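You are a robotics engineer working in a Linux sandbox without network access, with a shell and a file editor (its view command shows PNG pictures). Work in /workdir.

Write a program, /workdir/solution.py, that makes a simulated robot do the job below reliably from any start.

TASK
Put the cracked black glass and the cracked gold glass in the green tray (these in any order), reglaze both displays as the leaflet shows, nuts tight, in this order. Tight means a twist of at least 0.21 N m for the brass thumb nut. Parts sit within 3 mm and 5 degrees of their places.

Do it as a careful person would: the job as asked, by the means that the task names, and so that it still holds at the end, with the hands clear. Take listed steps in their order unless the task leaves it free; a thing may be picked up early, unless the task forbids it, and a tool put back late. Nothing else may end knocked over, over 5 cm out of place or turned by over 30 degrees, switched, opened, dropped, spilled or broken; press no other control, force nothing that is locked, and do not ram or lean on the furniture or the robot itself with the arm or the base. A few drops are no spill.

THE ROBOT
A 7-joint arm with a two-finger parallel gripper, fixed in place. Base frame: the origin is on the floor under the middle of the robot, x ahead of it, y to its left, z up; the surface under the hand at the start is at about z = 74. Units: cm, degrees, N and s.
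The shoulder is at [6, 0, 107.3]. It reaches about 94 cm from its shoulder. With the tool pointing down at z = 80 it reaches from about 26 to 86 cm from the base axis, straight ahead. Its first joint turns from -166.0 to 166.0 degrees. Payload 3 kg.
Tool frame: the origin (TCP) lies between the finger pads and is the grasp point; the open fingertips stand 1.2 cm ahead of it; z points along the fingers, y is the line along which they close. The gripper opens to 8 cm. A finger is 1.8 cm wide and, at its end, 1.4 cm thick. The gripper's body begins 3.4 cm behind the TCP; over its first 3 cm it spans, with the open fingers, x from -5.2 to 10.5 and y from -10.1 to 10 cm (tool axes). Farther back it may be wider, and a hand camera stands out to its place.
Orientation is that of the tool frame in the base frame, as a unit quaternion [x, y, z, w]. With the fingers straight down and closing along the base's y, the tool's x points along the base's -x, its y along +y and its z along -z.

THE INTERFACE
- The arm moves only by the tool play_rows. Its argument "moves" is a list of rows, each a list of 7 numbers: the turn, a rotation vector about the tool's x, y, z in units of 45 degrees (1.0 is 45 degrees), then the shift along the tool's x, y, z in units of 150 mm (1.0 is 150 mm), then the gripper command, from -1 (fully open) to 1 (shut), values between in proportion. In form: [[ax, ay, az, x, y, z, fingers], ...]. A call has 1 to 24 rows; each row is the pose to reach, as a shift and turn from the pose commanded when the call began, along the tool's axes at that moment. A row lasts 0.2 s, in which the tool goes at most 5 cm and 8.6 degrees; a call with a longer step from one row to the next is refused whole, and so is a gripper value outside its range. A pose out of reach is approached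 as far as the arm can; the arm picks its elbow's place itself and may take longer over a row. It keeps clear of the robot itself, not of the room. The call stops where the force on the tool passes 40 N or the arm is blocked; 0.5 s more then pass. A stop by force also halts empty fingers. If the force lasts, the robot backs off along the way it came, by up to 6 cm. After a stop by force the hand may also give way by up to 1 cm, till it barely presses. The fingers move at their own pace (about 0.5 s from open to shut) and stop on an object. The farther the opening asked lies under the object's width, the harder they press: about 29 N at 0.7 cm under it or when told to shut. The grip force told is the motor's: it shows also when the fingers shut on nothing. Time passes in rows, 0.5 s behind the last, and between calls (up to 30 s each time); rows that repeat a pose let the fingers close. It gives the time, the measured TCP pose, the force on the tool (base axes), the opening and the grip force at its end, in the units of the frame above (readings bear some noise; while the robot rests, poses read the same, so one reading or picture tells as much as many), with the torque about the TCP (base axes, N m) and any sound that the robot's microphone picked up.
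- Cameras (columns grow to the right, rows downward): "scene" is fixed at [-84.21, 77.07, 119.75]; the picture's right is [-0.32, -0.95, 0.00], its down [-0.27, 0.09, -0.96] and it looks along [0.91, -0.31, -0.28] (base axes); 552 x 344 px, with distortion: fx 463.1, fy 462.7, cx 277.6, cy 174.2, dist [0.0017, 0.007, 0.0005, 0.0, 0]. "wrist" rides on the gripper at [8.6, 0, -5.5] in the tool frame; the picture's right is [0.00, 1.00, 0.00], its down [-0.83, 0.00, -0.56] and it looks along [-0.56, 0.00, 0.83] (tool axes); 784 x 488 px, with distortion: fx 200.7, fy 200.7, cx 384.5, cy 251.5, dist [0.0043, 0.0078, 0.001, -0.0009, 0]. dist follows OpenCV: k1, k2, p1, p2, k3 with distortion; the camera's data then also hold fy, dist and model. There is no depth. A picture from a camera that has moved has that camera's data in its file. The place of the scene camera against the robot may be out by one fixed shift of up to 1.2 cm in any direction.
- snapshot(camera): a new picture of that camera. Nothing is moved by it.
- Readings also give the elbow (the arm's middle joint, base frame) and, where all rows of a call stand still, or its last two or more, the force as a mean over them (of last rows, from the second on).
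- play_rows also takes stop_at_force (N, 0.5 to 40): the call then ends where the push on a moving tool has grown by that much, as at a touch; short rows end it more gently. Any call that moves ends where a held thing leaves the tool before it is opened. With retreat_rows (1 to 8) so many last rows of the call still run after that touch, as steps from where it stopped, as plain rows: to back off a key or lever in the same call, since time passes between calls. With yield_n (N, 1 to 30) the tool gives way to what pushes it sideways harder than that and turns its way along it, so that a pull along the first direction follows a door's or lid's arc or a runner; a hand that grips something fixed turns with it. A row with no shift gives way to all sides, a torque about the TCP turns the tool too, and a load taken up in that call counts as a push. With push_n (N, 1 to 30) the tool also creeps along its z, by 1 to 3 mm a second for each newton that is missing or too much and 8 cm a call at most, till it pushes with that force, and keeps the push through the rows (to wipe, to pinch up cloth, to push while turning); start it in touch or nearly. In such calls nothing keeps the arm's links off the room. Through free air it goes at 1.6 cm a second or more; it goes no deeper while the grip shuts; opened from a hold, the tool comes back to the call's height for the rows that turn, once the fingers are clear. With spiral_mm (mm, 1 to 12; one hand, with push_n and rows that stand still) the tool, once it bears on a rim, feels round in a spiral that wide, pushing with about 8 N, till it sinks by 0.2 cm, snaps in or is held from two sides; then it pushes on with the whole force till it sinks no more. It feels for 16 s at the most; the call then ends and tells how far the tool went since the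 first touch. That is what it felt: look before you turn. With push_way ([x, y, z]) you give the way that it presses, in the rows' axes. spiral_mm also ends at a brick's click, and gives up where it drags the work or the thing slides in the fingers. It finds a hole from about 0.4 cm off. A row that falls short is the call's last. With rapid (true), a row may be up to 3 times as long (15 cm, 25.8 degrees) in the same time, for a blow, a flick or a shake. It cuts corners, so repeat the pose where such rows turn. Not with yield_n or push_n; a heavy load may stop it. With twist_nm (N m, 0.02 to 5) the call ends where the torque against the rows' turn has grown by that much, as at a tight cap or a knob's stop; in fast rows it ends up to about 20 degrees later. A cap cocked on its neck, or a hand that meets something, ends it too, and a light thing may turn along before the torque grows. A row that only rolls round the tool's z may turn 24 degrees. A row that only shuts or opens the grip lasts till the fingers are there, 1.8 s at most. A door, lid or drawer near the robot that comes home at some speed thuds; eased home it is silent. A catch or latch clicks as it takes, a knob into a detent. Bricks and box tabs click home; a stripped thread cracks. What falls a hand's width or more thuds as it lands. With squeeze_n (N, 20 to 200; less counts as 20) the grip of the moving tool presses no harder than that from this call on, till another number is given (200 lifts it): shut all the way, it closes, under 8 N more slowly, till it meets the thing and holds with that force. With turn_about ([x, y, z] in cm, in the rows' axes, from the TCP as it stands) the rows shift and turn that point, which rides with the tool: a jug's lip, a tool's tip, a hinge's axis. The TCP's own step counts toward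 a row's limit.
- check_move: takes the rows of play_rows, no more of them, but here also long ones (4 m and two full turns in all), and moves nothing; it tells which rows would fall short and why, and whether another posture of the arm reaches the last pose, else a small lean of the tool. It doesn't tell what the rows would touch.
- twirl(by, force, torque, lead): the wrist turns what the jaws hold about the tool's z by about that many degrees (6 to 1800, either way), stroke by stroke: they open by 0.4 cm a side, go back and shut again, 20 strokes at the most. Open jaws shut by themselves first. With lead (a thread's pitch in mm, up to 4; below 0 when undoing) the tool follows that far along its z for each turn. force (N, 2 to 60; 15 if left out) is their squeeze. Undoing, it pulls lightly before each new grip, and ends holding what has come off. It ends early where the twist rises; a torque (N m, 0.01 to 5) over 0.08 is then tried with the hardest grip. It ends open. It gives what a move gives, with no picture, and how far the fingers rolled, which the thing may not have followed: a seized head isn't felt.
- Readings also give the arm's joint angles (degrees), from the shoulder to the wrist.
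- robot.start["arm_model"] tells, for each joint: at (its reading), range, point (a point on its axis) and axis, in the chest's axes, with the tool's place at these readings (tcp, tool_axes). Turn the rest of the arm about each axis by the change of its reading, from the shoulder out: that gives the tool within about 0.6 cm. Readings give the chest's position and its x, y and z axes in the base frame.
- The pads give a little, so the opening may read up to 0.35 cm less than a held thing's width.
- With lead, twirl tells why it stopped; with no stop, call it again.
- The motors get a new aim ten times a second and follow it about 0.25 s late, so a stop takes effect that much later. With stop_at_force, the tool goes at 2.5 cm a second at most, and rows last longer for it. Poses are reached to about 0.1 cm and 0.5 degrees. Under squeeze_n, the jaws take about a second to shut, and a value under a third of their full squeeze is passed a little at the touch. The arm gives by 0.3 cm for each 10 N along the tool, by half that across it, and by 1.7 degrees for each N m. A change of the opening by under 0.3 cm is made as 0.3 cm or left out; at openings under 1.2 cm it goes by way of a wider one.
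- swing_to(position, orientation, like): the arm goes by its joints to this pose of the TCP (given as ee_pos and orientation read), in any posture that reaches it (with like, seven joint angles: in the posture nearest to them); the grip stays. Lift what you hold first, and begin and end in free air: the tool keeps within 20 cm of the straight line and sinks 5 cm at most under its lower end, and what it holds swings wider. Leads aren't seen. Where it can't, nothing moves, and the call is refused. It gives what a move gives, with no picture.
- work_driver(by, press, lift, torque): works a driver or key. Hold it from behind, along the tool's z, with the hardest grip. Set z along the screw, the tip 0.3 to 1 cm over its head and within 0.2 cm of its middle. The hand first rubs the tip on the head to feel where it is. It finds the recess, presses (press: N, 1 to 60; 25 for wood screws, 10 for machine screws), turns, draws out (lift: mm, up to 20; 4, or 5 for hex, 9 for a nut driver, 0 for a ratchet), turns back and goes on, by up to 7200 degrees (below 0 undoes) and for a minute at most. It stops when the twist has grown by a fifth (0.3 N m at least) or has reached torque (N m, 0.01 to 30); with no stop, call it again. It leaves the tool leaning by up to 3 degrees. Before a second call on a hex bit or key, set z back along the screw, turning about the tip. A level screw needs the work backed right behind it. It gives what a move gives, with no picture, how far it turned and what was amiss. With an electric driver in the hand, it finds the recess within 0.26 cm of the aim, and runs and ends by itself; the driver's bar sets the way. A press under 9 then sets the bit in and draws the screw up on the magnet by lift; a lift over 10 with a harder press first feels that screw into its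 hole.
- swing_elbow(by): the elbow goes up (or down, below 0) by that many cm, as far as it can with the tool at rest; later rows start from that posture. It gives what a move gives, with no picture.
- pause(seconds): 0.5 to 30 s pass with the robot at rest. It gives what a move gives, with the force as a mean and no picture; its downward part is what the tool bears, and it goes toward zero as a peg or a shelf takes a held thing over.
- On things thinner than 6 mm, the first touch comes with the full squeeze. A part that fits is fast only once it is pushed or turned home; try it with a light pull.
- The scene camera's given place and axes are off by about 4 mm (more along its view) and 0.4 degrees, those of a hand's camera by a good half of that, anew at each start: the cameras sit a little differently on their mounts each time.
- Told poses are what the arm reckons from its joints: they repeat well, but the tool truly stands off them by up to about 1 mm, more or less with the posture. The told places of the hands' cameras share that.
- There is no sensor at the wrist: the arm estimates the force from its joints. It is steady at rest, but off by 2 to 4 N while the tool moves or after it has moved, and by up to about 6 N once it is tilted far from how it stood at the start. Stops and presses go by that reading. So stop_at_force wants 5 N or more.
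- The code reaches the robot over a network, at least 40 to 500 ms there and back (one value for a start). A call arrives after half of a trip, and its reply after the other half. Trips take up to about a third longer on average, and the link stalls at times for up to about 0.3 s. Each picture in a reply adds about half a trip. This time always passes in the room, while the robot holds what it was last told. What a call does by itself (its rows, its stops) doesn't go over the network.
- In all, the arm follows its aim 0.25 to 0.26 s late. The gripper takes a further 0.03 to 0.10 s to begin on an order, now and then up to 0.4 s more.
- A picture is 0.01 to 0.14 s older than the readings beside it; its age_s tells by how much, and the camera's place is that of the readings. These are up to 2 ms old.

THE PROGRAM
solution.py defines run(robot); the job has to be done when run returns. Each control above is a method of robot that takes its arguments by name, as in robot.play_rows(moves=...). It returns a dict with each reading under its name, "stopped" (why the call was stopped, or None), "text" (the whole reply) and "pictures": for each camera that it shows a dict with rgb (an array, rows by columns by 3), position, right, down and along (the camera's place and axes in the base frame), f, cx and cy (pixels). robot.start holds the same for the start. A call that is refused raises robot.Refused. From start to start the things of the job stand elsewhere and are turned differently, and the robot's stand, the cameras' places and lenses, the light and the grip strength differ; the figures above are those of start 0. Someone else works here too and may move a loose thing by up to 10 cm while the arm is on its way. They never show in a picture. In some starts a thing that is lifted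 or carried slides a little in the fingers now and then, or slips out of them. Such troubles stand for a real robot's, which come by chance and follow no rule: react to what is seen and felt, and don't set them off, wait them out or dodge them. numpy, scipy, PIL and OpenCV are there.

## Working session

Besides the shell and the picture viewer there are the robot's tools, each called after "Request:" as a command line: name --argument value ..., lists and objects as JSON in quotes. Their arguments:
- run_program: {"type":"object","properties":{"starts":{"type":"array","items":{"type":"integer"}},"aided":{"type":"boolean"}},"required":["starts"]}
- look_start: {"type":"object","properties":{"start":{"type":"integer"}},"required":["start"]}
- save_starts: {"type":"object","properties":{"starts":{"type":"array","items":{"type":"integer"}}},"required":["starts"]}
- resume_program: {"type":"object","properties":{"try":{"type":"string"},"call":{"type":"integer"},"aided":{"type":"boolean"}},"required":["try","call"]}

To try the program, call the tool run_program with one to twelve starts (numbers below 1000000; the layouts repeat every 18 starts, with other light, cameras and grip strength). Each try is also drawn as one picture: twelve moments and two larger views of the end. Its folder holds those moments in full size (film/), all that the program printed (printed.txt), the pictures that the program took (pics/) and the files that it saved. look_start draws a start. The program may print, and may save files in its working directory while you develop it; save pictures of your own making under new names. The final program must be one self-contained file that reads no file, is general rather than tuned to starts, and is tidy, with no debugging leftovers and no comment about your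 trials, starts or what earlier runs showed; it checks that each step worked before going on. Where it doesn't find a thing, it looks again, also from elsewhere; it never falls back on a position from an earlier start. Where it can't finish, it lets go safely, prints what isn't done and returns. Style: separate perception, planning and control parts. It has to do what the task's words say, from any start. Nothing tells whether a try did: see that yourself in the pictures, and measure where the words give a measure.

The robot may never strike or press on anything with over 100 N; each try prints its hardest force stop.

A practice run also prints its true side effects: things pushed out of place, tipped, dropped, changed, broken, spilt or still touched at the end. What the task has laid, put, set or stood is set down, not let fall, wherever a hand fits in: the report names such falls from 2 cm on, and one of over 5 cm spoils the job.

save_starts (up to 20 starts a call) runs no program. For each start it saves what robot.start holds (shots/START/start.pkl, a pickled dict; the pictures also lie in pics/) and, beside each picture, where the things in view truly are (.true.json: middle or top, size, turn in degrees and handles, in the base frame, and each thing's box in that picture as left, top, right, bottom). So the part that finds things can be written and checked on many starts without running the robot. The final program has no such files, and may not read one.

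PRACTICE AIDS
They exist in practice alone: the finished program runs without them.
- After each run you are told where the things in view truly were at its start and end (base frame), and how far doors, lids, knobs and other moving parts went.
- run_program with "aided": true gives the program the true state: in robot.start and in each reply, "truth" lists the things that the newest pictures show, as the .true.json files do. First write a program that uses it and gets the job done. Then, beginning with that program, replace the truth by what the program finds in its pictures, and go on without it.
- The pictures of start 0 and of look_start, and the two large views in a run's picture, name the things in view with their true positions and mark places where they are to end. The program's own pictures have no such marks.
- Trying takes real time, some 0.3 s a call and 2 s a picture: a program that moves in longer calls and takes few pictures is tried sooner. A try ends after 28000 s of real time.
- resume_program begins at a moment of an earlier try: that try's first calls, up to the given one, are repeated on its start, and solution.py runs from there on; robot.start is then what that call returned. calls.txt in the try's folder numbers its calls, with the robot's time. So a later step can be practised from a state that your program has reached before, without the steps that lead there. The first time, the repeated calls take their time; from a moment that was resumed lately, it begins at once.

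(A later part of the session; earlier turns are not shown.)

```bash
cd /workdir && cat src/c_perception.py
```

```text
# ============================================================================
# Perception
# ============================================================================

class Calibration:
    """Corrections to what a camera tells: its mount (6), focal length, centre (2) and k1."""
    SPREAD = np.array([.3, .3, .3, .3, .3, .3, .7, .7, .7, .002])

    def __init__(self):
        self.values = np.zeros(len(self.SPREAD))


def camera_pose(shot):
    axes = np.column_stack([shot["right"], shot["down"], shot["along"]])
    return motion(np.r_[shot["position"], Rotation.from_matrix(axes).as_rotvec(degrees=True)])


class Picture:
    """A picture with the camera that took it and the pixels that can be trusted."""

    def __init__(self, shot, calibration, told=None):
        self.rgb = np.asarray(shot["rgb"], np.float32)
        self.calibration = calibration
        self.lens = [shot["f"], shot.get("fy", shot["f"]), shot["cx"], shot["cy"]]
        self.distortion = list(shot.get("dist", [0.0] * 5))
        self.told = camera_pose(shot) if told is None else told
        self.clear = np.zeros(self.rgb.shape[:2], np.uint8)
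        self.clear[4:-4, 4:-4] = 1

    @property
    def camera(self):
        return self.told @ motion(self.calibration.values[:6])

    def project(self, points):
        """Pixels of points; those out of the field of view land far off the picture."""
        camera = self.camera
        local = (points - camera[:3, 3]) @ camera[:3, :3]
        depth = np.maximum(local[..., 2], 1e-3)
        x, y = np.clip(local[..., 0] / depth, -3, 3), np.clip(local[..., 1] / depth, -3, 3)
        df, dx, dy, dk = self.calibration.values[6:]
        fx, fy, cx, cy = self.lens
        k1, k2, p1, p2, k3 = self.distortion
        r2 = x * x + y * y
        radial = 1 + r2 * (k1 + dk + r2 * (k2 + r2 * k3))
        u = (fx + df) * (x * radial + 2 * p1 * x * y + p2 * (r2 + 2 * x * x)) + cx + dx - 0.5
        v = (fy + df) * (y * radial + p1 * (r2 + 2 * y * y) + 2 * p2 * x * y) + cy + dy - 0.5
        return np.stack([u, v], axis=-1)

    def sample(self, pixels, image=None, mode=cv2.INTER_LINEAR):
        grid = pixels.astype(np.float32)
        return cv2.remap(self.rgb if image is None else image, grid[..., 0], grid[..., 1], mode)

    def sees(self, pixels):
        return self.sample(np.atleast_3d(pixels.T).T.reshape(-1, 1, 2), self.clear,
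                           cv2.INTER_NEAREST).reshape(pixels.shape[:-1]) > 0

    @cached_property
    def hues(self):
        """Redness, yellowness and lightness of each pixel."""
        red, green, blue = cv2.split(cv2.GaussianBlur(self.rgb, (0, 0), 0.8))
        total = red + green + blue + 30
        return np.dstack([(red - green) / total, (green - blue) / total,
                          total / np.float32(np.percentile(total[:300:4, ::4], 65))])

    def painted(self, pixels, paints):
        """Which pixels show their paint."""
        hues, ranges = self.sample(pixels, self.hues), PAINTS[paints]
        return ((hues > ranges[..., 0]) & (hues < ranges[..., 1])).all(-1)

    def cover(self, corners, margin=4):
        """Distrust the pixels behind a convex body."""
        pixels = np.clip(self.project(corners), -3000, 3000)
        hull = cv2.convexHull(pixels.astype(np.int32))
        cv2.fillConvexPoly(self.clear, hull, 0)
        cv2.polylines(self.clear, [hull], True, 0, 2 * margin)

    def cover_gripper(self, tool, opening):
        """Distrust the pixels behind the fingers and the hand."""
        for side in (-1, 1):
            tip = box((-.9, .9), (opening / 2, opening / 2 + 1.5), (-.6, 1.2))
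            shank = np.vstack([box((-.9, .9), (opening / 2 + 1, opening / 2 + 1.6), (-.5,)),
                               box((-1.1, 1.1), (opening / 2 + .6, opening / 2 + 2.9), (-3.4,))])
            for body in (tip, shank):
                self.cover(transform(tool, body * [1, side, 1]), 6)
        self.cover(transform(tool, box((-5, 2.6), (-10, 10), (-3.4, -5))), 6)


@dataclass
class Sighting:
    pose: np.ndarray
    support: float                # how well the pictures confirm the edges in view, from 0 to 1
    visible: float                # share of the edge points that are in view
    likeness: float               # share of the spots in view that have their paint

    @property
    def merit(self):
        return self.support * (0.5 + 0.5 * self.likeness) * min(1.0, self.visible / 0.5)


def find_edges(picture, edges, frame, reach):
    """Search along each edge's normal, `reach` pixels either way, for a step of its tone.

    Returns the edge points in view (in the part's frame), the pixels found for them, the
    normals in the picture, which of the points were found and which lie on lengthwise edges.
    """
    points, normals = edges[:, :3].copy(), np.c_[edges[:, 3:5], np.zeros(len(edges))]
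    eye = np.linalg.solve(frame, picture.camera[:, 3])[:3]
    points[:, 2] -= edges[:, 5] * (((eye - points) * normals).sum(1) > 0)
    pixels = picture.project(transform(frame, points))
    in_view = picture.sees(pixels)
    points, normals, pixels = points[in_view], normals[in_view], pixels[in_view]
    if not len(points):
        return points, pixels, pixels, np.zeros(0, bool), np.zeros(0, bool)
    along = picture.project(transform(frame, points + 0.02 * np.cross([0, 0, 1], normals))) - pixels
    along /= np.linalg.norm(along, axis=1, keepdims=True) + 1e-12
    outward = np.c_[-along[:, 1], along[:, 0]]
    offsets = np.arange(-reach - 2.5, reach + 2.6, 0.25)
    grid = pixels[:, None] + offsets[None, :, None] * outward[:, None]
    colours = sum(picture.sample(grid + k * along[:, None], mode=cv2.INTER_CUBIC) for k in (-1, 0, 1))
    profile = np.einsum("nsc,nc->ns", colours / 3, TONES[edges[in_view, 6].astype(int)])
    slope = -4 * gaussian_filter1d(profile, 2.5, axis=1, order=1)
    peaks = (slope >= np.roll(slope, 1, 1)) & (slope > np.roll(slope, -1, 1)) & (abs(offsets) <= reach)
    merit = np.where(peaks, slope * np.exp(-0.8 * (offsets / reach) ** 2), 0)
    best, rows = merit.argmax(1).clip(1, len(offsets) - 2), np.arange(len(points))
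    before, top, after = (slope[rows, best + k] for k in (-1, 0, 1))
    fraction = np.clip((after - before) / (2 * (2 * top - before - after) + 1e-9), -1, 1)
    found = pixels + (offsets[best] + 0.25 * fraction)[:, None] * outward
    return points, found, outward, peaks[rows, best] & (top > 2.0), abs(normals[:, 0]) > 0.7


def misfit(picture, frame, matches):
    """How many pixels the found edges lie off those of a part at this pose."""
    points, found, outward, valid, _ = matches
    return ((picture.project(transform(frame, points[valid])) - found[valid]) * outward[valid]).sum(1)


def judge(kind, frame, pictures):
    """How well a part at this pose explains the pictures; its sides and ends count alike."""
    agreed, sides, paints = [], [], []
    for picture in pictures:
        matches = find_edges(picture, kind.edges, frame, 1.5)
        close = matches[3].copy()
        close[matches[3]] = abs(misfit(picture, frame, matches)) < 0.9
        agreed.append(close)
        sides.append(matches[4])
        pixels = picture.project(transform(frame, kind.spots[:, :3]))[None]
        paints.append(picture.painted(pixels, kind.spots[:, 3].astype(int))[picture.sees(pixels)])
    visible = max(map(len, agreed)) / len(kind.edges)
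    agreed, sides, paints = map(np.concatenate, (agreed, sides, paints))
    shares = [agreed[group].sum() / max(group.sum(), 3) for group in (sides, ~sides)]
    return Sighting(frame, float(np.sqrt(np.prod(shares))), visible, paints.mean() if len(paints) else 0.0)


def fit(kind, guess, pictures, spread, reaches=(6, 4, 2.5, 1.5)):
    """Refine a pose on the edges; `spread` tells how far each of its six numbers may be off."""
    spread, step = np.asarray(spread, float), np.zeros(6)
    for reach in reaches:
        matches = [find_edges(p, kind.edges, guess @ motion(step), reach) for p in pictures]
        scale = max(0.3, reach / 4)

        def errors(trial):
            frame = guess @ motion(trial)
            return np.concatenate([misfit(p, frame, m) for p, m in zip(pictures, matches)])

        error = errors(step)
        slopes = np.column_stack([errors(step + 1e-3 * axis) - error for axis in np.eye(6)]) / 1e-3
        for _ in range(5):
            weighted = slopes.T / (scale ** 2 + error ** 2) / 4
            change = np.linalg.solve(weighted @ slopes + np.diag(spread ** -2),
                                     weighted @ error + step / spread ** 2)
            step, error = step - change, error - slopes @ change
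    return judge(kind, guess @ motion(step), pictures)


def track(kind, guess, pictures, spread, departures=()):
    """Fit a part near a guess; if that is not convincing, begin again from other poses."""
    best = fit(kind, guess, pictures, spread)
    bonus = 0.06
    for start in departures:
        if best.support > 0.8:
            break
        other = fit(kind, start, pictures, spread, (10, 6, 4, 2.5, 1.5))
        if other.merit > best.merit + bonus:
            best, bonus = other, 0.0
    return best


def detect(kind, pictures, area, extent, heights, spread):
    """All likely places of a part in an area, at some heights over it; the best first."""
    sightings = [fit(kind, place, pictures, spread)
                 for height in heights
                 for score, place in search(kind, pictures, area @ pose(z=height), extent, count=kind.count + 3)
                 if score > 0.12]
    sightings += [fit(kind, s.pose @ pose(yaw=180), pictures, spread)
                  for s in sightings if kind.symmetry == 360 and s.merit > 0.25]
    distinct = []
    for sighting in sorted(sightings, key=lambda s: -s.merit):
        if all(apart(sighting.pose, other.pose) > 0.8 * min(kind.size[:2]) for other in distinct):
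            distinct.append(sighting)
    return distinct


def calibrate(calibration, pictures, guess):
    """Fit the wrist camera's corrections and the mould's pose to pictures from all round."""
    def apply(numbers):
        calibration.values = numbers[4:] * Calibration.SPREAD
        return guess @ pose(*numbers[:4])

    numbers = np.r_[np.zeros(4), calibration.values / Calibration.SPREAD]
    for reach in (9, 6, 4, 2.5, 1.5):
        mould = apply(numbers)
        matches = [find_edges(p, MOULD.edges, mould, reach) for p in pictures]

        def errors(trial):
            frame = apply(trial)
            return np.concatenate([misfit(p, frame, m) for p, m in zip(pictures, matches)] + [trial[4:]])

        numbers = least_squares(errors, numbers, loss="soft_l1", f_scale=reach / 6, max_nfev=12).x
    return judge(MOULD, apply(numbers), pictures)


def search(kind, pictures, area, extent, turns=None, count=4, scale=4.0):
    """The best matches of a part that lies in the xy plane of the pose `area`.

    The pictures are redrawn as seen from above at `scale` pixels a cm, and the part's
    edges and spots are slid and turned over them, `extent` cm either way from the area's origin.
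    Returns pairs of a score (at most 1) and a pose, the best first.
    """
    edges = kind.edges
    radius = max(np.hypot(*points[:, :2].T).max() for points in (edges, kind.spots))
    border = int(radius * scale) + 2
    half = (np.array(extent) * scale).astype(int)
    xs, ys = (np.arange(-h - border, h + border + 1) / scale for h in half)
    layers = edges[:, [2, 5, 6]]
    slopes = {(z, wall, tone): [slope_map(pictures, area @ pose(z=level), xs, ys, TONES[int(tone)])
                                for level in ((z, z - wall) if wall > 0.5 else (z,))]
              for z, wall, tone in np.unique(layers, axis=0)}
    paints = {(z, paint): paint_map(pictures, area @ pose(z=z), xs, ys, int(paint))
              for z, paint in np.unique(kind.spots[:, 2:], axis=0)}
    if turns is None:
        turns = np.arange(0, kind.symmetry, min(6.0, 100 / (radius * scale)))
    columns, rows = 2 * half + 1
    best, best_turn = np.full((rows, columns), -1, np.float32), np.zeros((rows, columns))
    for turn in turns:
        turned = pose(yaw=turn)[:2, :2].T
        edge_cells, spot_cells = (np.rint(points[:, :2] @ turned * scale).astype(int) + border
                                  for points in (edges, kind.spots))
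        score, across = np.zeros_like(best), {}
        for (i, j), (nx, ny), layer in zip(edge_cells, (edges[:, 3:5] @ turned).round(2), layers):
            key = (nx, ny, *layer)
            if key not in across:
                across[key] = np.max([cv2.addWeighted(x, -nx, y, -ny, 0) for x, y in slopes[key[2:]]], axis=0)
            score += across[key][j:j + rows, i:i + columns]
        likeness = sum(paints[tuple(layer)][j:j + rows, i:i + columns]
                       for (i, j), layer in zip(spot_cells, kind.spots[:, 2:])) / len(kind.spots)
        score *= (0.2 + 0.8 * likeness ** 2) / len(edges)
        best_turn[score > best] = turn
        np.maximum(best, score, out=best)
    matches = []
    for _ in range(count):
        j, i = np.unravel_index(best.argmax(), best.shape)
        place = pose(xs[i + border], ys[j + border], 0, best_turn[j, i])
        matches.append((float(best[j, i]), area @ place))
        cv2.circle(best, (int(i), int(j)), int(0.7 * min(kind.size[:2]) * scale), -1, -1)
    return matches


def blend(pictures, plane, xs, ys, draw):
    """Merge what `draw` makes of each picture on a plane; the nearest view weighs most."""
    x, y = np.meshgrid(xs, ys)
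    points = transform(plane, np.stack([x, y, np.zeros_like(x)], axis=-1))
    total, weight = 0.0, 1e-12
    for picture in pictures:
        pixels = picture.project(points)
        seen = cv2.erode(picture.sample(pixels, picture.clear, cv2.INTER_NEAREST), np.ones((3, 3)))
        nearness = seen * np.linalg.norm(points - picture.camera[:3, 3], axis=-1) ** -3
        total, weight = total + nearness * draw(picture, pixels), weight + nearness
    return (total / weight).astype(np.float32)


def slope_map(pictures, plane, xs, ys, tone):
    """The direction in which a tone rises, at each spot of a plane; shorter where it is faint."""
    def draw(picture, pixels):
        drawn = picture.sample(pixels, cv2.GaussianBlur(picture.rgb @ tone, (0, 0), 0.6))
        drawn = cv2.GaussianBlur(drawn, (0, 0), 0.7)
        slope = np.array([cv2.Sobel(drawn, -1, 1, 0), cv2.Sobel(drawn, -1, 0, 1)]) / 8
        return slope / (np.hypot(*slope) + 4)

    return blend(pictures, plane, xs, ys, draw)


def paint_map(pictures, plane, xs, ys, paint):
    return blend(pictures, plane, xs, ys, lambda picture, pixels: picture.painted(pixels, paint))
```

```bash
cd /workdir && cat src/d_planning.py
```

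```text
# ============================================================================
# Planning
# ============================================================================

POINTING_DOWN = motion([0, 0, 0, 0, 180, 0])
FINGERTIPS = 1.2                  # ahead of the TCP
WRIST_TURN = (-108.0, 195.0)      # the tool's heading, counted from the arm's own direction
WRIST_BEHIND, WRIST_ASIDE, WRIST_REACH = 20.7, 8.8, 70.5
HAND = box((-5.2, 10.5), (-10.1, 10.1), (-3.4,))
LEANS = (0, 6, 12, 18, 24, 30, -6, -12)
RELEASE_GAP = 0.3                 # between each finger and a part that is let go


def tool_pose(x, y, z, heading, pitch=0.0, roll=0.0):
    """The tool pointing down, with its camera looking towards `heading`."""
    return pose(x, y, z, heading) @ motion([0, 0, 0, roll, pitch, 0]) @ POINTING_DOWN


def heading_of(tool):
    return yaw_of(tool @ POINTING_DOWN)


def at_height(frame, z):
    return raised(frame, z - frame[2, 3])


class Kinematics:
    """What the arm can reach, and the way between two poses that its wrist allows."""

    def __init__(self, start):
        self.shoulder = np.add(start["chest position"], start["arm_model"]["point"][0])

    def bearing(self, tool):
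        wrist = tool[:3, 3] - WRIST_BEHIND * tool[:3, 2] - self.shoulder
        return np.degrees(np.arctan2(wrist[1], wrist[0]))

    def wrist_turn(self, tool, near=np.mean(WRIST_TURN)):
        return near + wrap(heading_of(tool) - self.bearing(tool) - near)

    def reaches(self, tool):
        to_flange = tool[:3, 3] - WRIST_BEHIND * tool[:3, 2] - self.shoulder
        axial = to_flange @ tool[:3, 2]
        radial = np.sqrt(to_flange @ to_flange - axial ** 2) - WRIST_ASIDE
        return (np.hypot(axial, radial) < WRIST_REACH and radial > 15
                and WRIST_TURN[0] < self.wrist_turn(tool) < WRIST_TURN[1])

    def path(self, start, wrist_turn, targets, stride):
        """Poses along straight lines through the targets, at most `stride` cm apart."""
        def numbers(tool, turn):
            lean = tool[:3, :3] @ tool_pose(0, 0, 0, heading_of(tool))[:3, :3].T
            return np.r_[tool[:3, 3], Rotation.from_matrix(lean).as_rotvec(degrees=True),
                         self.bearing(tool) + turn]

        waypoints = [numbers(start, self.wrist_turn(start, wrist_turn))]
        for target in targets:
            turn = self.wrist_turn(target, wrist_turn)
            if abs(turn - wrist_turn) > 20:
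                turn = self.wrist_turn(target)
            wrist_turn, change = turn, numbers(target, turn) - waypoints[-1]
            count = max(1, int(np.ceil(max(np.linalg.norm(change[:3]) / stride,
                                           np.hypot(np.linalg.norm(change[3:6]), change[6]) / 7.5))))
            strides = np.r_[0.35, 0.7, np.ones(count - 1), 0.7, 0.35] if count > 2 else np.ones(count)
            waypoints += list(waypoints[-1] + np.outer(np.cumsum(strides) / strides.sum(), change))
        return [motion(w[:6]) @ tool_pose(0, 0, 0, w[6]) for w in waypoints[1:]]


def posts(x, y, radius, height):
    """The top rims of four posts that stand mirrored about the mould's middle."""
    return np.vstack([circle(a * x, b * y, radius, height, 0, count=8)[:, :3]
                      for a in (-1, 1) for b in (-1, 1)])


MOULD_POINTS = np.vstack(
    [rectangle((-11.5, 11.5), (-9, 9), 0, 0)[:, :3],
     posts(STUD_X, 0, 0.4, STUD_TOP), posts(7.8, 6.8, 0.3, DOWEL_TOP)]
    + [posts(BED_X + dx, y, 0.2, PIN_TOP) for dx, y in ((-3, 4.2), (3, 4.2), (-1.9, 5.9), (1.9, 5.9))])
LEAFLET_POINTS = np.array([(x, 0.58 * z - 0.5, z) for x in np.arange(-22, 22.1, 2) for z in range(0, 27)])


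def clearances(tool, opening, obstacles):
    """How far the fingers and the hand, coming down to this pose, stay from some points."""
    x, y, z = transform(np.linalg.inv(tool), obstacles).T
    half = opening / 2
    pieces = [((-0.9, 0.9), (half, half + 1.4), FINGERTIPS),
              ((-1.1, 1.1), (half, half + 2.9), -0.8),
              ((-5.2, 10.5), (0.0, 10.1), -3.4)]
    tip, shank, hand = (np.max([x0 - x, x - x1, y0 - abs(y), abs(y) - y1, z - lowest], axis=0).min()
                        for (x0, x1), (y0, y1), lowest in pieces)
    return min(tip, shank), hand


def crowding(tool, opening, obstacles):
    """A cost for coming close to something; infinite for touching it."""
    fingers, hand = clearances(tool, opening, obstacles)
    if min(fingers, hand) < 0.05:
        return np.inf
    return 40 * max(0.45 - fingers, 0) + 12 * max(1.5 - hand, 0)


@dataclass(eq=False)
class Part:
    kind: Kind
    pose: np.ndarray
    placed: bool = False


@dataclass
class Seat:
    """Where a part is to end, and how it gets there."""
    place: np.ndarray             # in the frame of the host, if there is one
    guided: float                 # the height over the seat from which guides surround it
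    drop: float = 0.03            # the height over the seat at which it is let go
    slack: tuple = (0.25, 0.16, 1.5)      # how far it may end off: sideways, in height, in tilt
    host: Part = None             # a loose thing that bears the seat

    @property
    def pose(self):
        return self.host.pose @ self.place if self.host else self.place

    def poses(self, kind):
        return [self.pose @ pose(yaw=turn) for turn in np.arange(0, 360, kind.symmetry)]

    def holds(self, kind, frame, lift=0.0):
        sideways, height, tilt = self.slack
        turn = wrap(yaw_of(frame) - yaw_of(self.pose), kind.symmetry)
        return (apart(frame, self.pose) < sideways and (kind is NUT or abs(turn) < 10 * sideways)
                and frame[2, 3] - self.pose[2, 3] - lift < height and tilt_of(frame) < tilt)


@dataclass
class Grasp:
    tool: np.ndarray              # in the part's frame
    opening: float                # of the fingers on their way down


def plan_grasp(kind, part, goals, obstacles, centre, kinematics):
    """The best way to hold a part both where it lies and at one of the goals, or None.

    The hand stays as far as it can on the side of `centre`, where the bench is known to be free.
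    """
    grip, best, least = kind.grip, None, np.inf
    for lean, offset, heading in product(LEANS, grip.offsets, grip.headings):
        cost = (1.5 if lean < 0 else 1.0) * abs(lean) + abs(offset) - 0.4 * offset
        if cost >= least:
            continue
        tips = grip.tips + 0.45 * abs(np.sin(np.radians(lean)))
        grasp = pose(yaw=heading) @ tool_pose(offset, 0, tips, 0, lean) @ pose(z=-FINGERTIPS)
        tool = part @ grasp
        if not (kinematics.reaches(tool) and kinematics.reaches(raised(tool, 6))):
            continue
        picking, opening = min((crowding(tool, grip.span + 2 * gap, obstacles) + 5 * (0.7 - gap),
                                grip.span + 2 * gap) for gap in (0.7, 0.45, 0.25))
        overhang = np.linalg.norm(transform(tool, HAND) - centre, axis=1).max()
        cost += picking + abs(kinematics.wrist_turn(tool) - 20) / 60 + 0.5 * max(overhang - 30, 0)
        for goal in goals:
            placed = goal @ grasp
            total = cost + abs(kinematics.wrist_turn(placed) - 20) / 60
            if total < least and kinematics.reaches(placed) and kinematics.reaches(raised(placed, 6)):
                total += crowding(placed, grip.span + 2 * RELEASE_GAP, obstacles)
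                if total < least:
                    best, least = Grasp(grasp, opening), total
    return best


def choose_goal(kind, goals, hold, obstacles, kinematics):
    """Of equally good poses for a part in the hand, the one that the arm suits best, or None."""
    def cost(goal):
        tool = goal @ np.linalg.inv(hold)
        if not (kinematics.reaches(tool) and kinematics.reaches(raised(tool, 4))):
            return np.inf
        return (crowding(tool, kind.grip.span + 2 * RELEASE_GAP, obstacles)
                + abs(kinematics.wrist_turn(tool) - 20) / 60)

    goal = min(goals, key=cost)
    return goal if np.isfinite(cost(goal)) else None


def slides(hold):
    """Poses in the tool's frame that a part may have slid or swung to between the fingers."""
    contact = pose(z=FINGERTIPS - 0.4)
    steps = sorted(product((0, 0.5, -0.5, 1.1, -1.1, 1.8, -1.8), (0, 5, -5, 12, -12, 22, -22)),
                   key=lambda s: abs(s[0]) + abs(s[1]) / 8)
    return [contact @ motion([x, 0, 0.1, 0, swing, 0]) @ np.linalg.inv(contact) @ hold for x, swing in steps]


def pocket(near_bar, far_bar, x, z):
    """The middle of the pocket between two guide bars that face each other."""
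    near, far = transform(near_bar, (x, 0.2, 0)), transform(far_bar, (-x, 0.2, 0))
    along = far - near
    return pose(*(near + far)[:2] / 2, z, np.degrees(np.arctan2(-along[0], along[1])))
```

```bash
cd /workdir && cat src/e_control.py
```

```text
# ============================================================================
# Control
# ============================================================================

class Unfinished(Exception):
    """A step of the job cannot be done."""


class Arm:
    """Moves the tool to poses in the base frame and takes pictures with its camera.

    Each move returns why the robot stopped early, or None.
    """
    WIDEST = 8.0

    def __init__(self, robot):
        self.robot = robot
        self.reading = robot.start
        self.kinematics = Kinematics(robot.start)
        self.calibration = Calibration()
        self.mount = np.linalg.solve(self.tool, camera_pose(robot.start["pictures"]["wrist"]))
        self.asked_opening = self.WIDEST

    @property
    def tool(self):
        turn = Rotation.from_quat(self.reading["orientation"]).as_rotvec(degrees=True)
        return motion(np.r_[self.reading["ee_pos"], turn])

    @property
    def opening(self):
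        return self.reading["grip_width"]

    def play(self, poses, **options):
        fingers = 1 - 2 * self.asked_opening / self.WIDEST
        origin = self.tool
        for first in range(0, len(poses), 24):
            batch = poses[first:first + 24]
            steps = [step_between(origin, p) for p in batch]
            rows = [[*map(float, s[3:] / 45), *map(float, s[:3] / 15), float(fingers)] for s in steps]
            self.reading = self.robot.play_rows(moves=rows, **options)
            if self.reading["stopped"]:
                return self.reading["stopped"]
            origin = batch[-1]
        return None

    def move(self, *targets, stride=4.5):
        poses = self.kinematics.path(self.tool, -self.reading["joint angles"][6], targets, stride)
        return self.play(poses + poses[-1:] * 2)

    def travel(self, target, ceiling, stride=4.5):
        """Go up to the height `ceiling`, across, and gently down to a pose."""
        start = self.tool
        over = at_height(target, max(ceiling, target[2, 3]))
        if apart(start, target) < 1.5 and np.linalg.norm(step_between(start, target)[3:]) < 8:
            return self.move(at_height(target, max(start[2, 3], target[2, 3])), target, stride=1.5)
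        stopped = self.move(at_height(start, max(ceiling, start[2, 3])), over, stride=stride)
        return stopped or (self.move(target, stride=1.5) if over[2, 3] > target[2, 3] else None)

    def settle(self, target):
        """Take out what is left of the way to a pose, in hops too long for the motors to ignore."""
        for _ in range(3):
            error = step_between(self.tool, target)
            if np.linalg.norm(error[:3]) < 0.025 and np.linalg.norm(error[3:]) < 0.15:
                break
            stopped = self.move(raised(target, 0.3), raised(target, 0.3), target, stride=1.0)
            if stopped:
                return stopped
        return None

    def lower(self, target, force=7.0):
        """Go slowly to a pose just below; a touch ends the move."""
        start = self.tool
        step = step_between(start, target)
        count = max(1, int(np.linalg.norm(step[:3]) / 0.24))
        poses = [start @ motion(step * k / count) for k in range(1, count + 1)]
        return self.play(poses + [target] * 2, stop_at_force=force)

    def lift(self, height):
        return self.move(raised(self.tool, height), stride=1.0)

    def set_opening(self, opening):
        self.asked_opening = float(np.clip(opening, 0, self.WIDEST))
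        return self.play([self.tool] * 3)

    def twirl(self, angle, torque, pitch):
        self.reading = self.robot.twirl(by=float(angle), force=20, torque=torque, lead=10 * pitch)
        self.asked_opening = self.opening
        return self.reading["stopped"]

    def look(self):
        shot = self.robot.snapshot(camera="wrist")["pictures"]["wrist"]
        picture = Picture(shot, self.calibration, self.tool @ self.mount)
        picture.cover_gripper(self.tool, self.opening)
        return picture


# How far a pose may be off, in the part's axes: lying where it was supplied, lying anyhow.
SUPPLIED = (0.5, 0.5, 0.04, 0.1, 0.1, 3.0)
ANYHOW = (0.5, 0.5, 0.3, 3.0, 3.0, 3.0)
CONVINCING = 0.5                  # the least merit of a sighting that is believed


class Bench:
    """What is known of the things on the bench; carries the camera round to find out."""
    # Tool poses in the mould's frame, as the arguments of tool_pose.
    CALIBRATION_VIEWS = [(0, 3, 14, 90), (-10, 4, 12, 90), (-3, 0, 11, 180), (-6, 0, 15, 180, 22),
                         (10, 4, 12, 90), (3, 0, 11, 5), (0, 7, 14, 90, 25),
                         (-5, 3, 13, 90, 0, 22), (5, 3, 13, 90, 0, -22)]
    SURVEYS = [[(28, -8, 24, 90), (0, -8, 24, 90), (-30, -8, 24, 90)],
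               [(-36, 0, 20, 110), (-20, -14, 20, 70), (-12, 5, 20, 90),
                (12, 5, 20, 90), (16, -14, 20, 110), (28, 0, 20, 70)]]
    LOOSE_KINDS = (TRAY, NEW_GLASS, PAD, GOLD_GLASS, BAR, NUT, PLATE, BLACK_GLASS)

    def __init__(self, arm):
        self.arm = arm
        self.mould = None
        self.leaflets = []
        self.parts = []

    @property
    def surface(self):
        return self.mould @ pose(z=-BASE_HEIGHT)

    def obstacles(self, without=None):
        """Points on the tops of all that the hand must not touch."""
        return np.vstack([transform(self.mould, MOULD_POINTS)]
                         + [transform(leaflet, LEAFLET_POINTS) for leaflet in self.leaflets]
                         + [transform(p.pose, p.kind.edges[:, :3]) for p in self.parts if p is not without])

    def skyline(self, without=None):
        """The height at which things pass safely over the work."""
        tops = [p.pose[2, 3] + p.kind.size[2] for p in self.parts if p is not without]
        return max([self.mould[2, 3] + STUD_TOP] + tops) + 1.2

    def view(self, tool):
        """A picture from a pose, or as near to it as the arm reaches."""
        inwards = (self.arm.kinematics.shoulder - tool[:3, 3]) * [1, 1, 0]
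        for share in np.arange(0, 0.4, 0.03):
            nearer = pose(*share * inwards) @ tool
            if self.arm.kinematics.reaches(nearer):
                self.arm.travel(nearer, self.mould[2, 3] + 10)
                break
        return self.arm.look()

    def find_mould(self):
        """Find the mould and calibrate the wrist camera on it."""
        for picture in self.distant_pictures():
            score, guess = search(MOULD, [picture], pose(30, 0, BENCH_HEIGHT + BASE_HEIGHT),
                                  (55, 80), count=1, scale=2.0)[0]
            if score < 0.3:
                continue
            self.mould = guess
            self.arm.move(at_height(self.arm.tool, max(self.arm.tool[2, 3], guess[2, 3] + 24)))
            sightings = detect(MOULD, [self.view(guess @ tool_pose(0, 3, 22, 90))], guess, (10, 10),
                               (0, -3, 3), (1, 1, 1, 0.01, 0.01, 3))
            if not sightings or sightings[0].merit < 0.4:
                continue
            self.mould = levelled(sightings[0].pose)
            pictures = [self.view(self.mould @ tool_pose(*view)) for view in self.CALIBRATION_VIEWS]
            sighting = calibrate(self.arm.calibration, pictures, self.mould)
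            if sighting.support > 0.6:
                self.mould = sighting.pose
                return
        raise Unfinished("the bonding mould was not found")

    def distant_pictures(self):
        yield self.arm.look()
        yield Picture(self.arm.robot.start["pictures"]["scene"], Calibration())
        for bearing in (30, -30, 80, -80):
            self.arm.travel(pose(yaw=bearing) @ tool_pose(42, 0, BENCH_HEIGHT + 34, 0), BENCH_HEIGHT + 34)
            yield self.arm.look()

    def take_stock(self):
        pictures = [self.view(self.mould @ tool_pose(*view)) for view in self.SURVEYS[0]]
        matches = search(LEAFLET, pictures, self.surface @ pose(-15, 25), (70, 12),
                         turns=np.arange(-21, 22, 1.5), count=6, scale=2.0)
        for score, leaflet in matches:
            if score > 0.25 and all(apart(leaflet, other) > 36 for other in self.leaflets):
                self.leaflets.append(leaflet)
        for kind in self.LOOSE_KINDS:
            for sighting in self.recognise(kind, pictures, self.surface, (54, 33))[:kind.count]:
                self.parts.append(Part(kind, sighting.pose))

    def recognise(self, kind, pictures, area, extent, without=None, anyhow=False):
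        """Sightings of a kind that no known part accounts for."""
        def accounts_for(part, sighting):
            return (part is not without and (part.kind is kind or not part.placed)
                    and apart(sighting.pose, part.pose) < 0.6 * min(kind.size[:2])
                    and abs(sighting.pose[2, 3] - part.pose[2, 3]) < 1.5)

        heights = {kind.height, 0.0, 0.5, 2.7, 3.5} if anyhow else {kind.height}
        sightings = detect(kind, pictures, area, extent, heights, ANYHOW if anyhow else SUPPLIED)
        return [s for s in sightings if s.merit > CONVINCING and not any(accounts_for(p, s) for p in self.parts)]

    def look_for(self, kind, near=None, without=None):
        """The pose of a part of a kind; looks round the pose `near` first, then all over the bench."""
        searches = [([self.mould @ tool_pose(*view) for view in views], self.surface, (54, 33))
                    for views in self.SURVEYS]
        if near is not None:
            x, y, _ = np.linalg.solve(self.mould, near)[:3, 3]
            views = [self.mould @ tool_pose(np.clip(x, -45, 28) + side, np.clip(y - 2, -22, 10), 15, 90)
                     for side in (-4, 4)]
            searches.insert(0, (views, self.surface @ pose(x, y), (15, 15)))
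        for views, area, extent in searches:
            pictures = [self.view(tool) for tool in views]
            sightings = [s for anyhow in (False, True)
                         for s in self.recognise(kind, pictures, area, extent, without, anyhow)]
            if sightings:
                best = max(sightings, key=lambda s: s.merit - 0.02 * min(apart(s.pose, area), 10))
                return next(s.pose for s in sightings
                            if apart(s.pose, best.pose) < 1 and s.merit > best.merit - 0.08)
        raise Unfinished(f"the {kind.name} was not found")

    def add(self, kind, near=None):
        self.parts.append(Part(kind, self.look_for(kind, near)))
        return self.parts[-1]

    def find(self, kind, near):
        """The waiting part of a kind that lies nearest to a pose."""
        waiting = [p for p in self.parts if p.kind is kind and not p.placed]
        return min(waiting, key=lambda p: apart(p.pose, near)) if waiting else self.add(kind)

    def find_again(self, part):
        part.pose = self.look_for(part.kind, part.pose, part)

    def refresh(self, part):
        """Look at a part that is in view; returns how far off it was, or None if it is not there."""
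        spread = SUPPLIED if self.lies_as_supplied(part) else ANYHOW
        sighting = fit(part.kind, part.pose, [self.arm.look()], spread, (10, 6, 4, 2.5, 1.5))
        if sighting.merit < 0.8 * CONVINCING:
            return None
        change, part.pose = step_between(part.pose, sighting.pose), sighting.pose
        return np.linalg.norm(change[:3])

    def lies_as_supplied(self, part):
        return abs(part.pose[2, 3] - self.surface[2, 3] - part.kind.height) < 0.15 and tilt_of(part.pose) < 1


class Handler:
    """Picks parts up and sets them down, looking before and after each move that counts."""
    NUDGES = [(0, 0), (0, 0), (0.06, 0), (-0.06, 0), (0, 0.06), (0, -0.06),
              (0.07, 0.07), (-0.07, -0.07), (0.07, -0.07), (-0.07, 0.07)]

    def __init__(self, arm, bench):
        self.arm, self.bench = arm, bench
        self.hold = None          # the pose of the part in the hand, in the tool's frame
        self.taken = None         # that part, and its pose and the tool's as it was taken

    def transfer(self, part, seat, fasten=None):
        """Bring a part to its seat; `fasten` is done there before it is let go."""
        for _ in range(7):
            if self.pick(part, seat) and self.place(part, seat):
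                if fasten:
                    fasten()
                self.let_go(part)
                if self.check(part, seat):
                    part.placed = True
                    return part
            self.put_back()
            self.bench.find_again(part)
        raise Unfinished(f"the {part.kind.name} would not go into its place")

    def pick(self, part, seat):
        arm, kind = self.arm, part.kind
        grasp = self.approach(part, seat)
        if grasp is None:
            return False
        tool = part.pose @ grasp.tool
        arm.move(raised(tool, 1.6), stride=1.0)
        arm.settle(raised(tool, 1.6))
        arm.lower(tool, force=10)
        sighting = fit(kind, part.pose, [arm.look()], ANYHOW)
        short = arm.tool[2, 3] - tool[2, 3] + min(kind.grip.tips, 0)
        if sighting.merit < 0.8 * CONVINCING or apart(sighting.pose, part.pose) > 0.25 or short > 0.15:
            arm.lift(4)
            return False
        arm.set_opening(kind.grip.span - 0.8)
        if abs(arm.opening - kind.grip.span) > 0.45:
            self.let_go(part)
            return False
        self.hold, self.taken = np.linalg.solve(arm.tool, part.pose), (part, part.pose, arm.tool)
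        arm.lift(2)
        return self.holds(part)

    def approach(self, part, seat):
        """Bring the open fingers over a part; returns the grasp once the camera confirms the place."""
        arm, bench, kind = self.arm, self.bench, part.kind
        for _ in range(4):
            grasp = plan_grasp(kind, part.pose, seat.poses(kind), bench.obstacles(part),
                               bench.mould[:3, 3], arm.kinematics)
            if grasp is None:
                raise Unfinished(f"the {kind.name} lies where the hand cannot take it")
            arm.asked_opening = grasp.opening
            arm.travel(raised(part.pose @ grasp.tool, 3.5), bench.skyline() + FINGERTIPS + 1)
            change = bench.refresh(part)
            if change is None or change < 0.3:
                return None if change is None else grasp
        return None

    def holds(self, part):
        """Whether the part is still between the fingers; if not, it is taken to lie under them."""
        if self.hold is not None:
            part.pose = self.arm.tool @ self.hold
        if self.arm.opening < part.kind.grip.span - 0.5:
            self.hold = None
        return self.hold is not None

    def measure_hold(self, part):
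        """See how the part sits in the fingers now; returns whether it still does."""
        if not self.holds(part):
            return False
        tool = self.arm.tool
        sighting = track(part.kind, part.pose, [self.arm.look()], ANYHOW, [tool @ s for s in slides(self.hold)])
        if sighting.merit > 0.6 * CONVINCING:
            self.hold, part.pose = np.linalg.solve(tool, sighting.pose), sighting.pose
        return True

    def tool_for(self, goal, height):
        return raised(goal, height) @ np.linalg.inv(self.hold)

    def carry(self, part, seat):
        """Bring the part in the hand over its seat; returns the pose it is to take there, or None."""
        arm, bench, kind = self.arm, self.bench, part.kind
        for _ in range(4):
            goal = choose_goal(kind, seat.poses(kind), self.hold, bench.obstacles(part), arm.kinematics)
            if goal is None:
                return None
            above = self.tool_for(goal, bench.skyline(part) - goal[2, 3])
            arm.travel(above, above[2, 3], stride=3.0)
            if not self.measure_hold(part):
                return None
            change = bench.refresh(seat.host) if seat.host else 0.0
            if change is None:
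                bench.find_again(seat.host)
            elif change < 0.5:
                return choose_goal(kind, [goal], self.hold, bench.obstacles(part), arm.kinematics)
        return None

    def place(self, part, seat):
        """Bring the part in the hand into its seat; returns whether it is there."""
        arm = self.arm
        goal = self.carry(part, seat)
        if goal is None:
            return False
        for nudge in self.NUDGES:
            aim = goal @ pose(*nudge)
            if not self.hover(part, aim, seat.guided + 0.35):
                return False
            arm.lower(self.tool_for(aim, seat.drop))
            if not self.measure_hold(part):
                return False
            if seat.holds(part.kind, part.pose, seat.drop + 0.06):
                return True
            arm.lift(goal[2, 3] + seat.guided + 1.0 - part.pose[2, 3])
        return False

    def hover(self, part, goal, height):
        """Hold the part exactly over a pose, by what the camera sees of it."""
        self.arm.move(self.tool_for(goal, height), stride=1.0)
        for _ in range(3):
            if not self.measure_hold(part):
                return False
            target = self.tool_for(goal, height)
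            correction = np.linalg.norm(step_between(self.arm.tool, target)[:3])
            self.arm.settle(target)
            if correction < 0.2:
                break
        return self.holds(part)

    def let_go(self, part):
        self.arm.set_opening(max(self.arm.opening, part.kind.grip.span + 2 * RELEASE_GAP))
        self.hold = None
        self.arm.lift(4)

    def put_back(self):
        """Set what is in the hand down where it was taken from."""
        if self.hold is None or not self.holds(self.taken[0]):
            return
        part, origin, tool = self.taken
        shift = origin[:3, 3] - (tool @ self.hold)[:3, 3]
        tool = pose(*shift[:2]) @ tool
        self.arm.travel(raised(tool, 2.5), self.bench.skyline(part) + FINGERTIPS + 2, stride=3.0)
        self.arm.lower(tool)
        self.holds(part)
        self.let_go(part)

    def check(self, part, seat):
        """Whether a part that was let go lies in its seat."""
        pictures = [self.arm.look()]
        for _ in range(2):
            sighting = fit(part.kind, at_height(part.pose, seat.pose[2, 3]), pictures, ANYHOW)
            if sighting.merit > 0.8 * CONVINCING and seat.holds(part.kind, sighting.pose):
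                part.pose = sighting.pose
                return True
            self.arm.move(raised(self.arm.tool @ motion([1.5, 2.0, 0, 0, 0, 0]), 3))
            pictures.append(self.arm.look())
        return False
```

```bash
cd /workdir && cat src/f_job.py; cat dev/trace.py; cat dev/lg.py; cat dev/exp4.py
```

```text
# ============================================================================
# The job
# ============================================================================

DISPLAY_Z, GLASS_Z, PAD_Z, PLATE_Z = 0.58, 0.78, 0.98, 1.45
PLATE_TOP = PLATE_Z + 0.8
THREAD_START, THREAD_PITCH = STUD_TOP - 0.55, 0.125
TIGHTENING_TORQUE = 0.4           # N m; well over the 0.21 asked for, as the arm's sense of it is rough


class Job:
    def __init__(self, robot):
        self.arm = Arm(robot)
        self.bench = Bench(self.arm)
        self.handler = Handler(self.arm, self.bench)
        self.rests, self.bars, self.nuts = [], [], []
        self.steps = [("find the mould and the parts", self.get_ready),
                      ("put the cracked glasses in the tray", self.scrap_glasses),
                      ("lay the displays on their beds", self.lay_displays),
                      ("set the guide bars on their dowels", self.set_bars),
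                      ("lay the new glasses", self.lay_glasses),
                      ("lay the press pads", self.lay_pads),
                      ("set the press plate over the studs", self.set_plate),
                      ("put the nuts on the studs", self.start_nuts),
                      ("tighten the nuts", self.tighten_nuts)]

    def bring(self, kind, seat, fasten=None):
        return self.handler.transfer(self.bench.find(kind, seat.pose), seat, fasten)

    def get_ready(self):
        self.bench.find_mould()
        self.bench.take_stock()

    def scrap_glasses(self):
        bench = self.bench
        tray = bench.find(TRAY, bench.mould)
        for kind, x, drop in ((GOLD_GLASS, 1.7, 0.4), (BLACK_GLASS, -1.7, 0.6)):
            glass = bench.find(kind, bench.mould)
            self.rests.append(glass.pose)
            self.handler.transfer(glass, Seat(pose(x, 0, 0.45), 0.5, drop, (1.5, 0.8, 8), tray))

    def lay_displays(self):
        bench = self.bench
        for rest in self.rests:
            bench.add(DISPLAY, rest)
        for x in (BED_X, -BED_X):
            self.bring(DISPLAY, Seat(bench.mould @ pose(x, 0, DISPLAY_Z), PIN_TOP - DISPLAY_Z))

    def set_bars(self):
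        self.bars = [self.bring(BAR, Seat(self.bench.mould @ pose(0, y, 0, yaw), DOWEL_TOP))
                     for y, yaw in ((-BAR_Y, 0), (BAR_Y, 180))]

    def pocket_seat(self, x, z, *more):
        near, far = self.bars
        return Seat(pocket(near.pose, far.pose, x, self.bench.mould[2, 3] + z), BAR.size[2] - z, *more)

    def lay_glasses(self):
        for x in (BED_X, -BED_X):
            self.bring(NEW_GLASS, self.pocket_seat(x, GLASS_Z))

    def lay_pads(self):
        for x in (BED_X, -BED_X):
            self.bring(PAD, self.pocket_seat(x, PAD_Z, 0.2))

    def set_plate(self):
        self.bring(PLATE, Seat(self.bench.mould @ pose(z=PLATE_Z), STUD_TOP - PLATE_Z))

    def start_nuts(self):
        for x in (STUD_X, -STUD_X):
            seat = Seat(self.bench.mould @ pose(x, 0, THREAD_START), STUD_TOP - THREAD_START, -0.05, (0.25, 0.3, 6))
            self.nuts.append(self.bring(NUT, seat, lambda: self.arm.twirl(600, TIGHTENING_TORQUE, THREAD_PITCH)))

    def gap_under(self, nut):
        """Straddle a nut on its stud and see how far it stands over the plate."""
        arm, mould = self.arm, self.bench.mould
        x = np.sign(np.linalg.solve(mould, nut.pose)[0, 3]) * STUD_X
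        stud = mould @ pose(x)
        if apart(arm.tool, stud) > 0.5:
            arm.asked_opening = NUT.grip.span + 1.4
            above = tool_pose(*stud[:2, 3], nut.pose[2, 3] + 3.5, 0)
            above = tool_pose(*above[:3, 3], arm.kinematics.bearing(above) + 40)
            arm.travel(above, self.bench.skyline() + FINGERTIPS + 0.5)
        picture = arm.look()
        guesses = [at_height(stud, mould[2, 3] + z) @ pose(yaw=yaw)
                   for z in np.arange(PLATE_TOP, THREAD_START + 0.2, 0.3) for yaw in (0, 15)]
        sighting = max((fit(NUT, guess, [picture], (0.02, 0.02, 0.5, 0.3, 0.3, 8)) for guess in guesses),
                       key=lambda s: s.merit)
        if sighting.merit > 0.6 * CONVINCING:
            nut.pose = sighting.pose
        tool = tool_pose(*stud[:2, 3], nut.pose[2, 3] + 0.45 + FINGERTIPS, heading_of(arm.tool))
        arm.settle(raised(tool, 0.5))
        arm.lower(tool)
        return nut.pose[2, 3] - mould[2, 3] - PLATE_TOP

    def tighten_nuts(self):
        arm = self.arm
        for nut in self.nuts:
            for _ in range(6):
                way = self.gap_under(nut) - 0.1
                if way < 0.04 or arm.twirl(min(360 * way / THREAD_PITCH, 900), TIGHTENING_TORQUE, THREAD_PITCH):
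                    break
        firm = 0
        for nut in self.nuts[::-1] * 6:
            self.gap_under(nut)
            stopped = arm.twirl(180, TIGHTENING_TORQUE, THREAD_PITCH)
            firm = firm + 1 if stopped else 0
            if firm == 3:
                return
        raise Unfinished("the nuts do not come tight")

    def withdraw(self):
        self.handler.put_back()
        self.arm.lift(10)


def run(robot):
    job = Job(robot)
    for index, (_, step) in enumerate(job.steps):
        try:
            step()
        except (Unfinished, robot.Refused) as trouble:
            print(f"Stopped: {trouble}. Not done: " + "; ".join(name for name, _ in job.steps[index:]) + ".")
            break
    else:
        print("Both displays are reglazed and the nuts are tight.")
    job.withdraw()


# ---- dev tracing (not part of the final program) ----
import pickle, sys, time as _time
np.set_printoptions(precision=2, suppress=True, linewidth=170)
LOG = []; _out = open('trace.txt', 'w'); _S = {}
def note(*a): print(*a, file=_out, flush=True)
def _where(n=2):
    f = sys._getframe(n); names = []
    while f and len(names) < 3:
        if f.f_code.co_name not in ('<listcomp>', '<genexpr>', '<lambda>', 'move', '_w'): names.append(f.f_code.co_name)
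        f = f.f_back
    return '<'.join(names)
def _rel(P):
    M = _S['job'].bench.mould
    if M is None: M = np.eye(4)
    R = np.linalg.solve(M, P); r = step_between(levelled(R), R)
    return f'({R[0,3]:.2f} {R[1,3]:.2f} {R[2,3]:.2f} y{yaw_of(R):.1f} t{r[3]:.1f},{r[4]:.1f})'
class _Proxy:
    def __init__(s, r): s.r = r; s.start = r.start; s.Refused = r.Refused; s.n = 0
    def __getattr__(s, name):
        def _w(**k):
            s.n += 1; r = getattr(s.r, name)(**k)
            if name == 'snapshot':
                a = _S['job'].arm; shot = r['pictures']['wrist']
                LOG.append(dict(label=_where(3), call=s.n, tool=a.tool, mount=a.mount, opening=a.opening, truth=r.get('truth') or [], fits=[], shot={k: v for k, v in shot.items() if k != 'rgb'}))
            elif name == 'twirl': note(f'  #{s.n} twirl {k["by"]:.0f} rolled {r.get("fingers rolled")} strokes {r.get("strokes")} z{r["ee_pos"][2]} q7 {r["joint angles"][6]} t{r["t"]}', r['stopped'] or '')
            elif r.get('stopped'): note(f'  #{s.n} STOP {_where(3)}: {r["stopped"][:110]} F={r["wrist_force"]} w={r["grip_width"]}')
            elif 'short' in r['text']: note(f'  #{s.n} SHORT {_where(3)}', r['text'][-200:])
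            return r
        return _w
def _wrapfit(fn):
    def _w(kind, guess, pictures, *a, **k):
        s = fn(kind, guess, pictures, *a, **k); c = sys._getframe(1).f_code.co_name
        if c not in ('track', '<listcomp>', '<genexpr>', 'detect'):
            d = step_between(guess, s.pose); LOG[-1]['fits'].append((kind.name, guess, s.pose, s.merit))
            T = [t for t in LOG[-1]['truth'] if t['name'] == kind.name]; tr = ''
            if T: t = min(T, key=lambda t: np.hypot(*(np.array(t['centre'][:2]) - s.pose[:2, 3]))); tr = f' err{s.pose[:2,3]-t["centre"][:2]}'
            note(f'  #{_S["robot"].n} {c[:12]:12s} {_rel(s.pose)} m{s.merit:.2f} moved {np.linalg.norm(d[:3]):.2f}/{np.linalg.norm(d[3:]):.1f}{tr}')
        return s
    return _w
fit = _wrapfit(fit); track = _wrapfit(track)
def _trace(cls, name, before=None, after=None):
    fn = getattr(cls, name)
    def _w(self, *a, **k):
        if before: note(before(self, *a, **k))
        r = fn(self, *a, **k)
        if after: note(after(self, r, *a, **k))
        return r
    setattr(cls, name, _w)
_trace(Handler, 'transfer', lambda s, p, *a: f'{p.kind.name} at {_rel(p.pose)} t={s.arm.reading["t"]} #{_S["robot"].n}')
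_trace(Handler, 'approach', None, lambda s, r, *a: '  grasp ' + ('NONE' if r is None else f'h{heading_of(r.tool):.0f} {r.tool[:2,3]} lean {180-tilt_of(r.tool):.0f} open {r.opening:.1f}'))
_trace(Bench, 'look_for', lambda s, k, *a: f'  LOOK_FOR {k.name} #{_S["robot"].n}', lambda s, r, *a: f'   found {_rel(r)}')
_trace(Handler, 'put_back', lambda s: f'  put_back holding={s.hold is not None}')
_trace(Bench, 'find_mould', None, lambda s, r: (LOG.append((s.mould, s.arm.calibration.values.copy())), f'mould {s.mould[:3,3]} {yaw_of(s.mould):.2f} cal {s.arm.calibration.values}')[1])
_trace(Bench, 'take_stock', None, lambda s, r: 'stock ' + ' '.join(p.kind.name.split()[-1] for p in s.parts) + ' leaflets ' + ' '.join(_rel(l) for l in s.leaflets))
_trace(Job, 'gap_under', None, lambda s, r, n: f'  #{_S["robot"].n} gap {r:.2f} {_rel(n.pose)}')
_trace(Job, '__init__', lambda s, r: _S.update(job=s) or 'start')
_run = run
def run(robot):
    _S['robot'] = _Proxy(robot); t = _time.time()
    try: _run(_S['robot'])
    finally:
        note(f'real {_time.time()-t:.0f}s cpu {_time.process_time():.0f}s pictures {len(LOG)}'); pickle.dump(LOG, open('log.pkl', 'wb'))
import pickle,glob,json,sys,time
from PIL import Image
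exec(''.join(open(f).read() for f in sorted(glob.glob('/workdir/src/[a-f]_*.py'))))
np.set_printoptions(precision=2,suppress=True,linewidth=170)
def loadrun(run):
    d=glob.glob(f'/workdir/runs/{run}*')[0]
    L=pickle.load(open(d+'/log.pkl','rb')); cal=Calibration(); M=None
    fs=sorted((f for f in glob.glob(d+'/pics/*_wrist.png')),key=lambda f:int(f.split('/')[-1].split('_')[0]))
    E=[e for e in L if isinstance(e,dict)]; fs=fs[-len(E):]
    for e in L:
        if not isinstance(e,dict): M,cal.values=e[0],e[1].copy()
    for e,f in zip(E,fs): e['file']=f
    return M,cal,E
def pic(e,cal):
    p=Picture(dict(e['shot'],rgb=np.asarray(Image.open(e['file']).convert('RGB'))),cal,e['tool']@e['mount'] if 'mount' in e else None); p.cover_gripper(e['tool'],e['opening']); return p
def draw(p,items,crop=None,k=2,gain=1,gamma=1):
    im=cv2.resize(np.clip(255*(p.rgb*gain/255)**gamma,0,255).astype(np.uint8),None,fx=k,fy=k,interpolation=cv2.INTER_CUBIC)
    for pts,col in items:
        for u,v in (p.project(pts)+.5)*k-.5:
            if abs(u)<9000 and abs(v)<9000: cv2.circle(im,(int(u*16),int(v*16)),14,col,-1,cv2.LINE_AA,4)
    if crop: im=im[crop[1]*k:crop[3]*k,crop[0]*k:crop[2]*k]
    return im
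def save(ims,name='/tmp/a.png',cols=2):
    h=max(i.shape[0] for i in ims);w=max(i.shape[1] for i in ims);rows=-(-len(ims)//cols);O=np.zeros((h*rows,w*min(cols,len(ims)),3),np.uint8)
    for n,i in enumerate(ims): O[(n//cols)*h:(n//cols)*h+i.shape[0],(n%cols)*w:(n%cols)*w+i.shape[1]]=i
    Image.fromarray(O).save(name)
def true(e,name,near=None):
    L=[pose(*t['centre'][:2],t['foot_top_z'][0],t['yaw']+180*('guide bar' in name)) for t in e['truth'] if t['name']==name]
    return L if near is None else min(L,key=lambda P:apart(P,near))
def overlay(p,kind,P,crop=None,k=2,gamma=.75):
    m=find_edges(p,kind.edges,P,1.5); pts=transform(P,m[0]); e=np.full(len(pts),9.); e[m[3]]=misfit(p,P,m)
    if crop is None:
        px=p.project(transform(P,kind.corners)); a=np.clip(px.min(0)-15,0,[784,488]).astype(int); b=np.clip(px.max(0)+15,0,[784,488]).astype(int); crop=(*a,*b)
    return draw(p,[(pts[abs(e)<.45],(0,255,0)),(pts[(abs(e)>=.45)&(abs(e)<.9)],(0,160,255)),(pts[abs(e)>=.9],(255,0,0))],crop,k,1,gamma)
def strip(ims,name='/tmp/a.png',width=1900):
    rows=[[]]
    for i in ims:
        if sum(j.shape[1] for j in rows[-1])+i.shape[1]>width and rows[-1]: rows.append([])
        rows[-1].append(i)
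    O=np.zeros((sum(max(i.shape[0] for i in r) for r in rows),max(sum(i.shape[1] for i in r) for r in rows),3),np.uint8); y=0
    for r in rows:
        x=0
        for i in r: O[y:y+i.shape[0],x:x+i.shape[1]]=i; x+=i.shape[1]
        y+=max(i.shape[0] for i in r)
    Image.fromarray(O).save(name)


def run(robot):
    np.set_printoptions(precision=2, suppress=True, linewidth=170)
    arm = Arm.__new__(Arm); arm.robot = robot; arm.reading = robot.start
    arm.kinematics = Kinematics.__new__(Kinematics); arm.kinematics.shoulder = np.array([6, 0, 107.3])
    last = [None]
    def st(tag):
        r = robot.snapshot(camera='wrist'); T = [t for t in r['truth'] if 'gold' in t['name']]
        rel = np.linalg.solve(arm.tool, np.r_[T[0]['centre'], 1])[:3] if T else np.zeros(3)
        v = np.r_[rel, T[0]['tilt'] / 10 if T else 0]
        if last[0] is None or abs(v - last[0]).max() > 0.17 or arm.reading.get('stopped'):
            print(tag, arm.reading['t'], arm.reading['grip_width'], v, (arm.reading.get('stopped') or '')[:40]); last[0] = v
    arm.asked_opening = 7.2; home = arm.tool
    arm.move(at_height(home, 76.8 + 0.3), stride=.5); arm.set_opening(5.0); arm.lift(4)
    st('start'); home = arm.tool
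    for i in range(50):
        r = arm.move(pose(*(home[:3, :3] @ [20, 0, 0])) @ home if i % 2 == 0 else home, stride=3.0); st(i)
        if r: break
```

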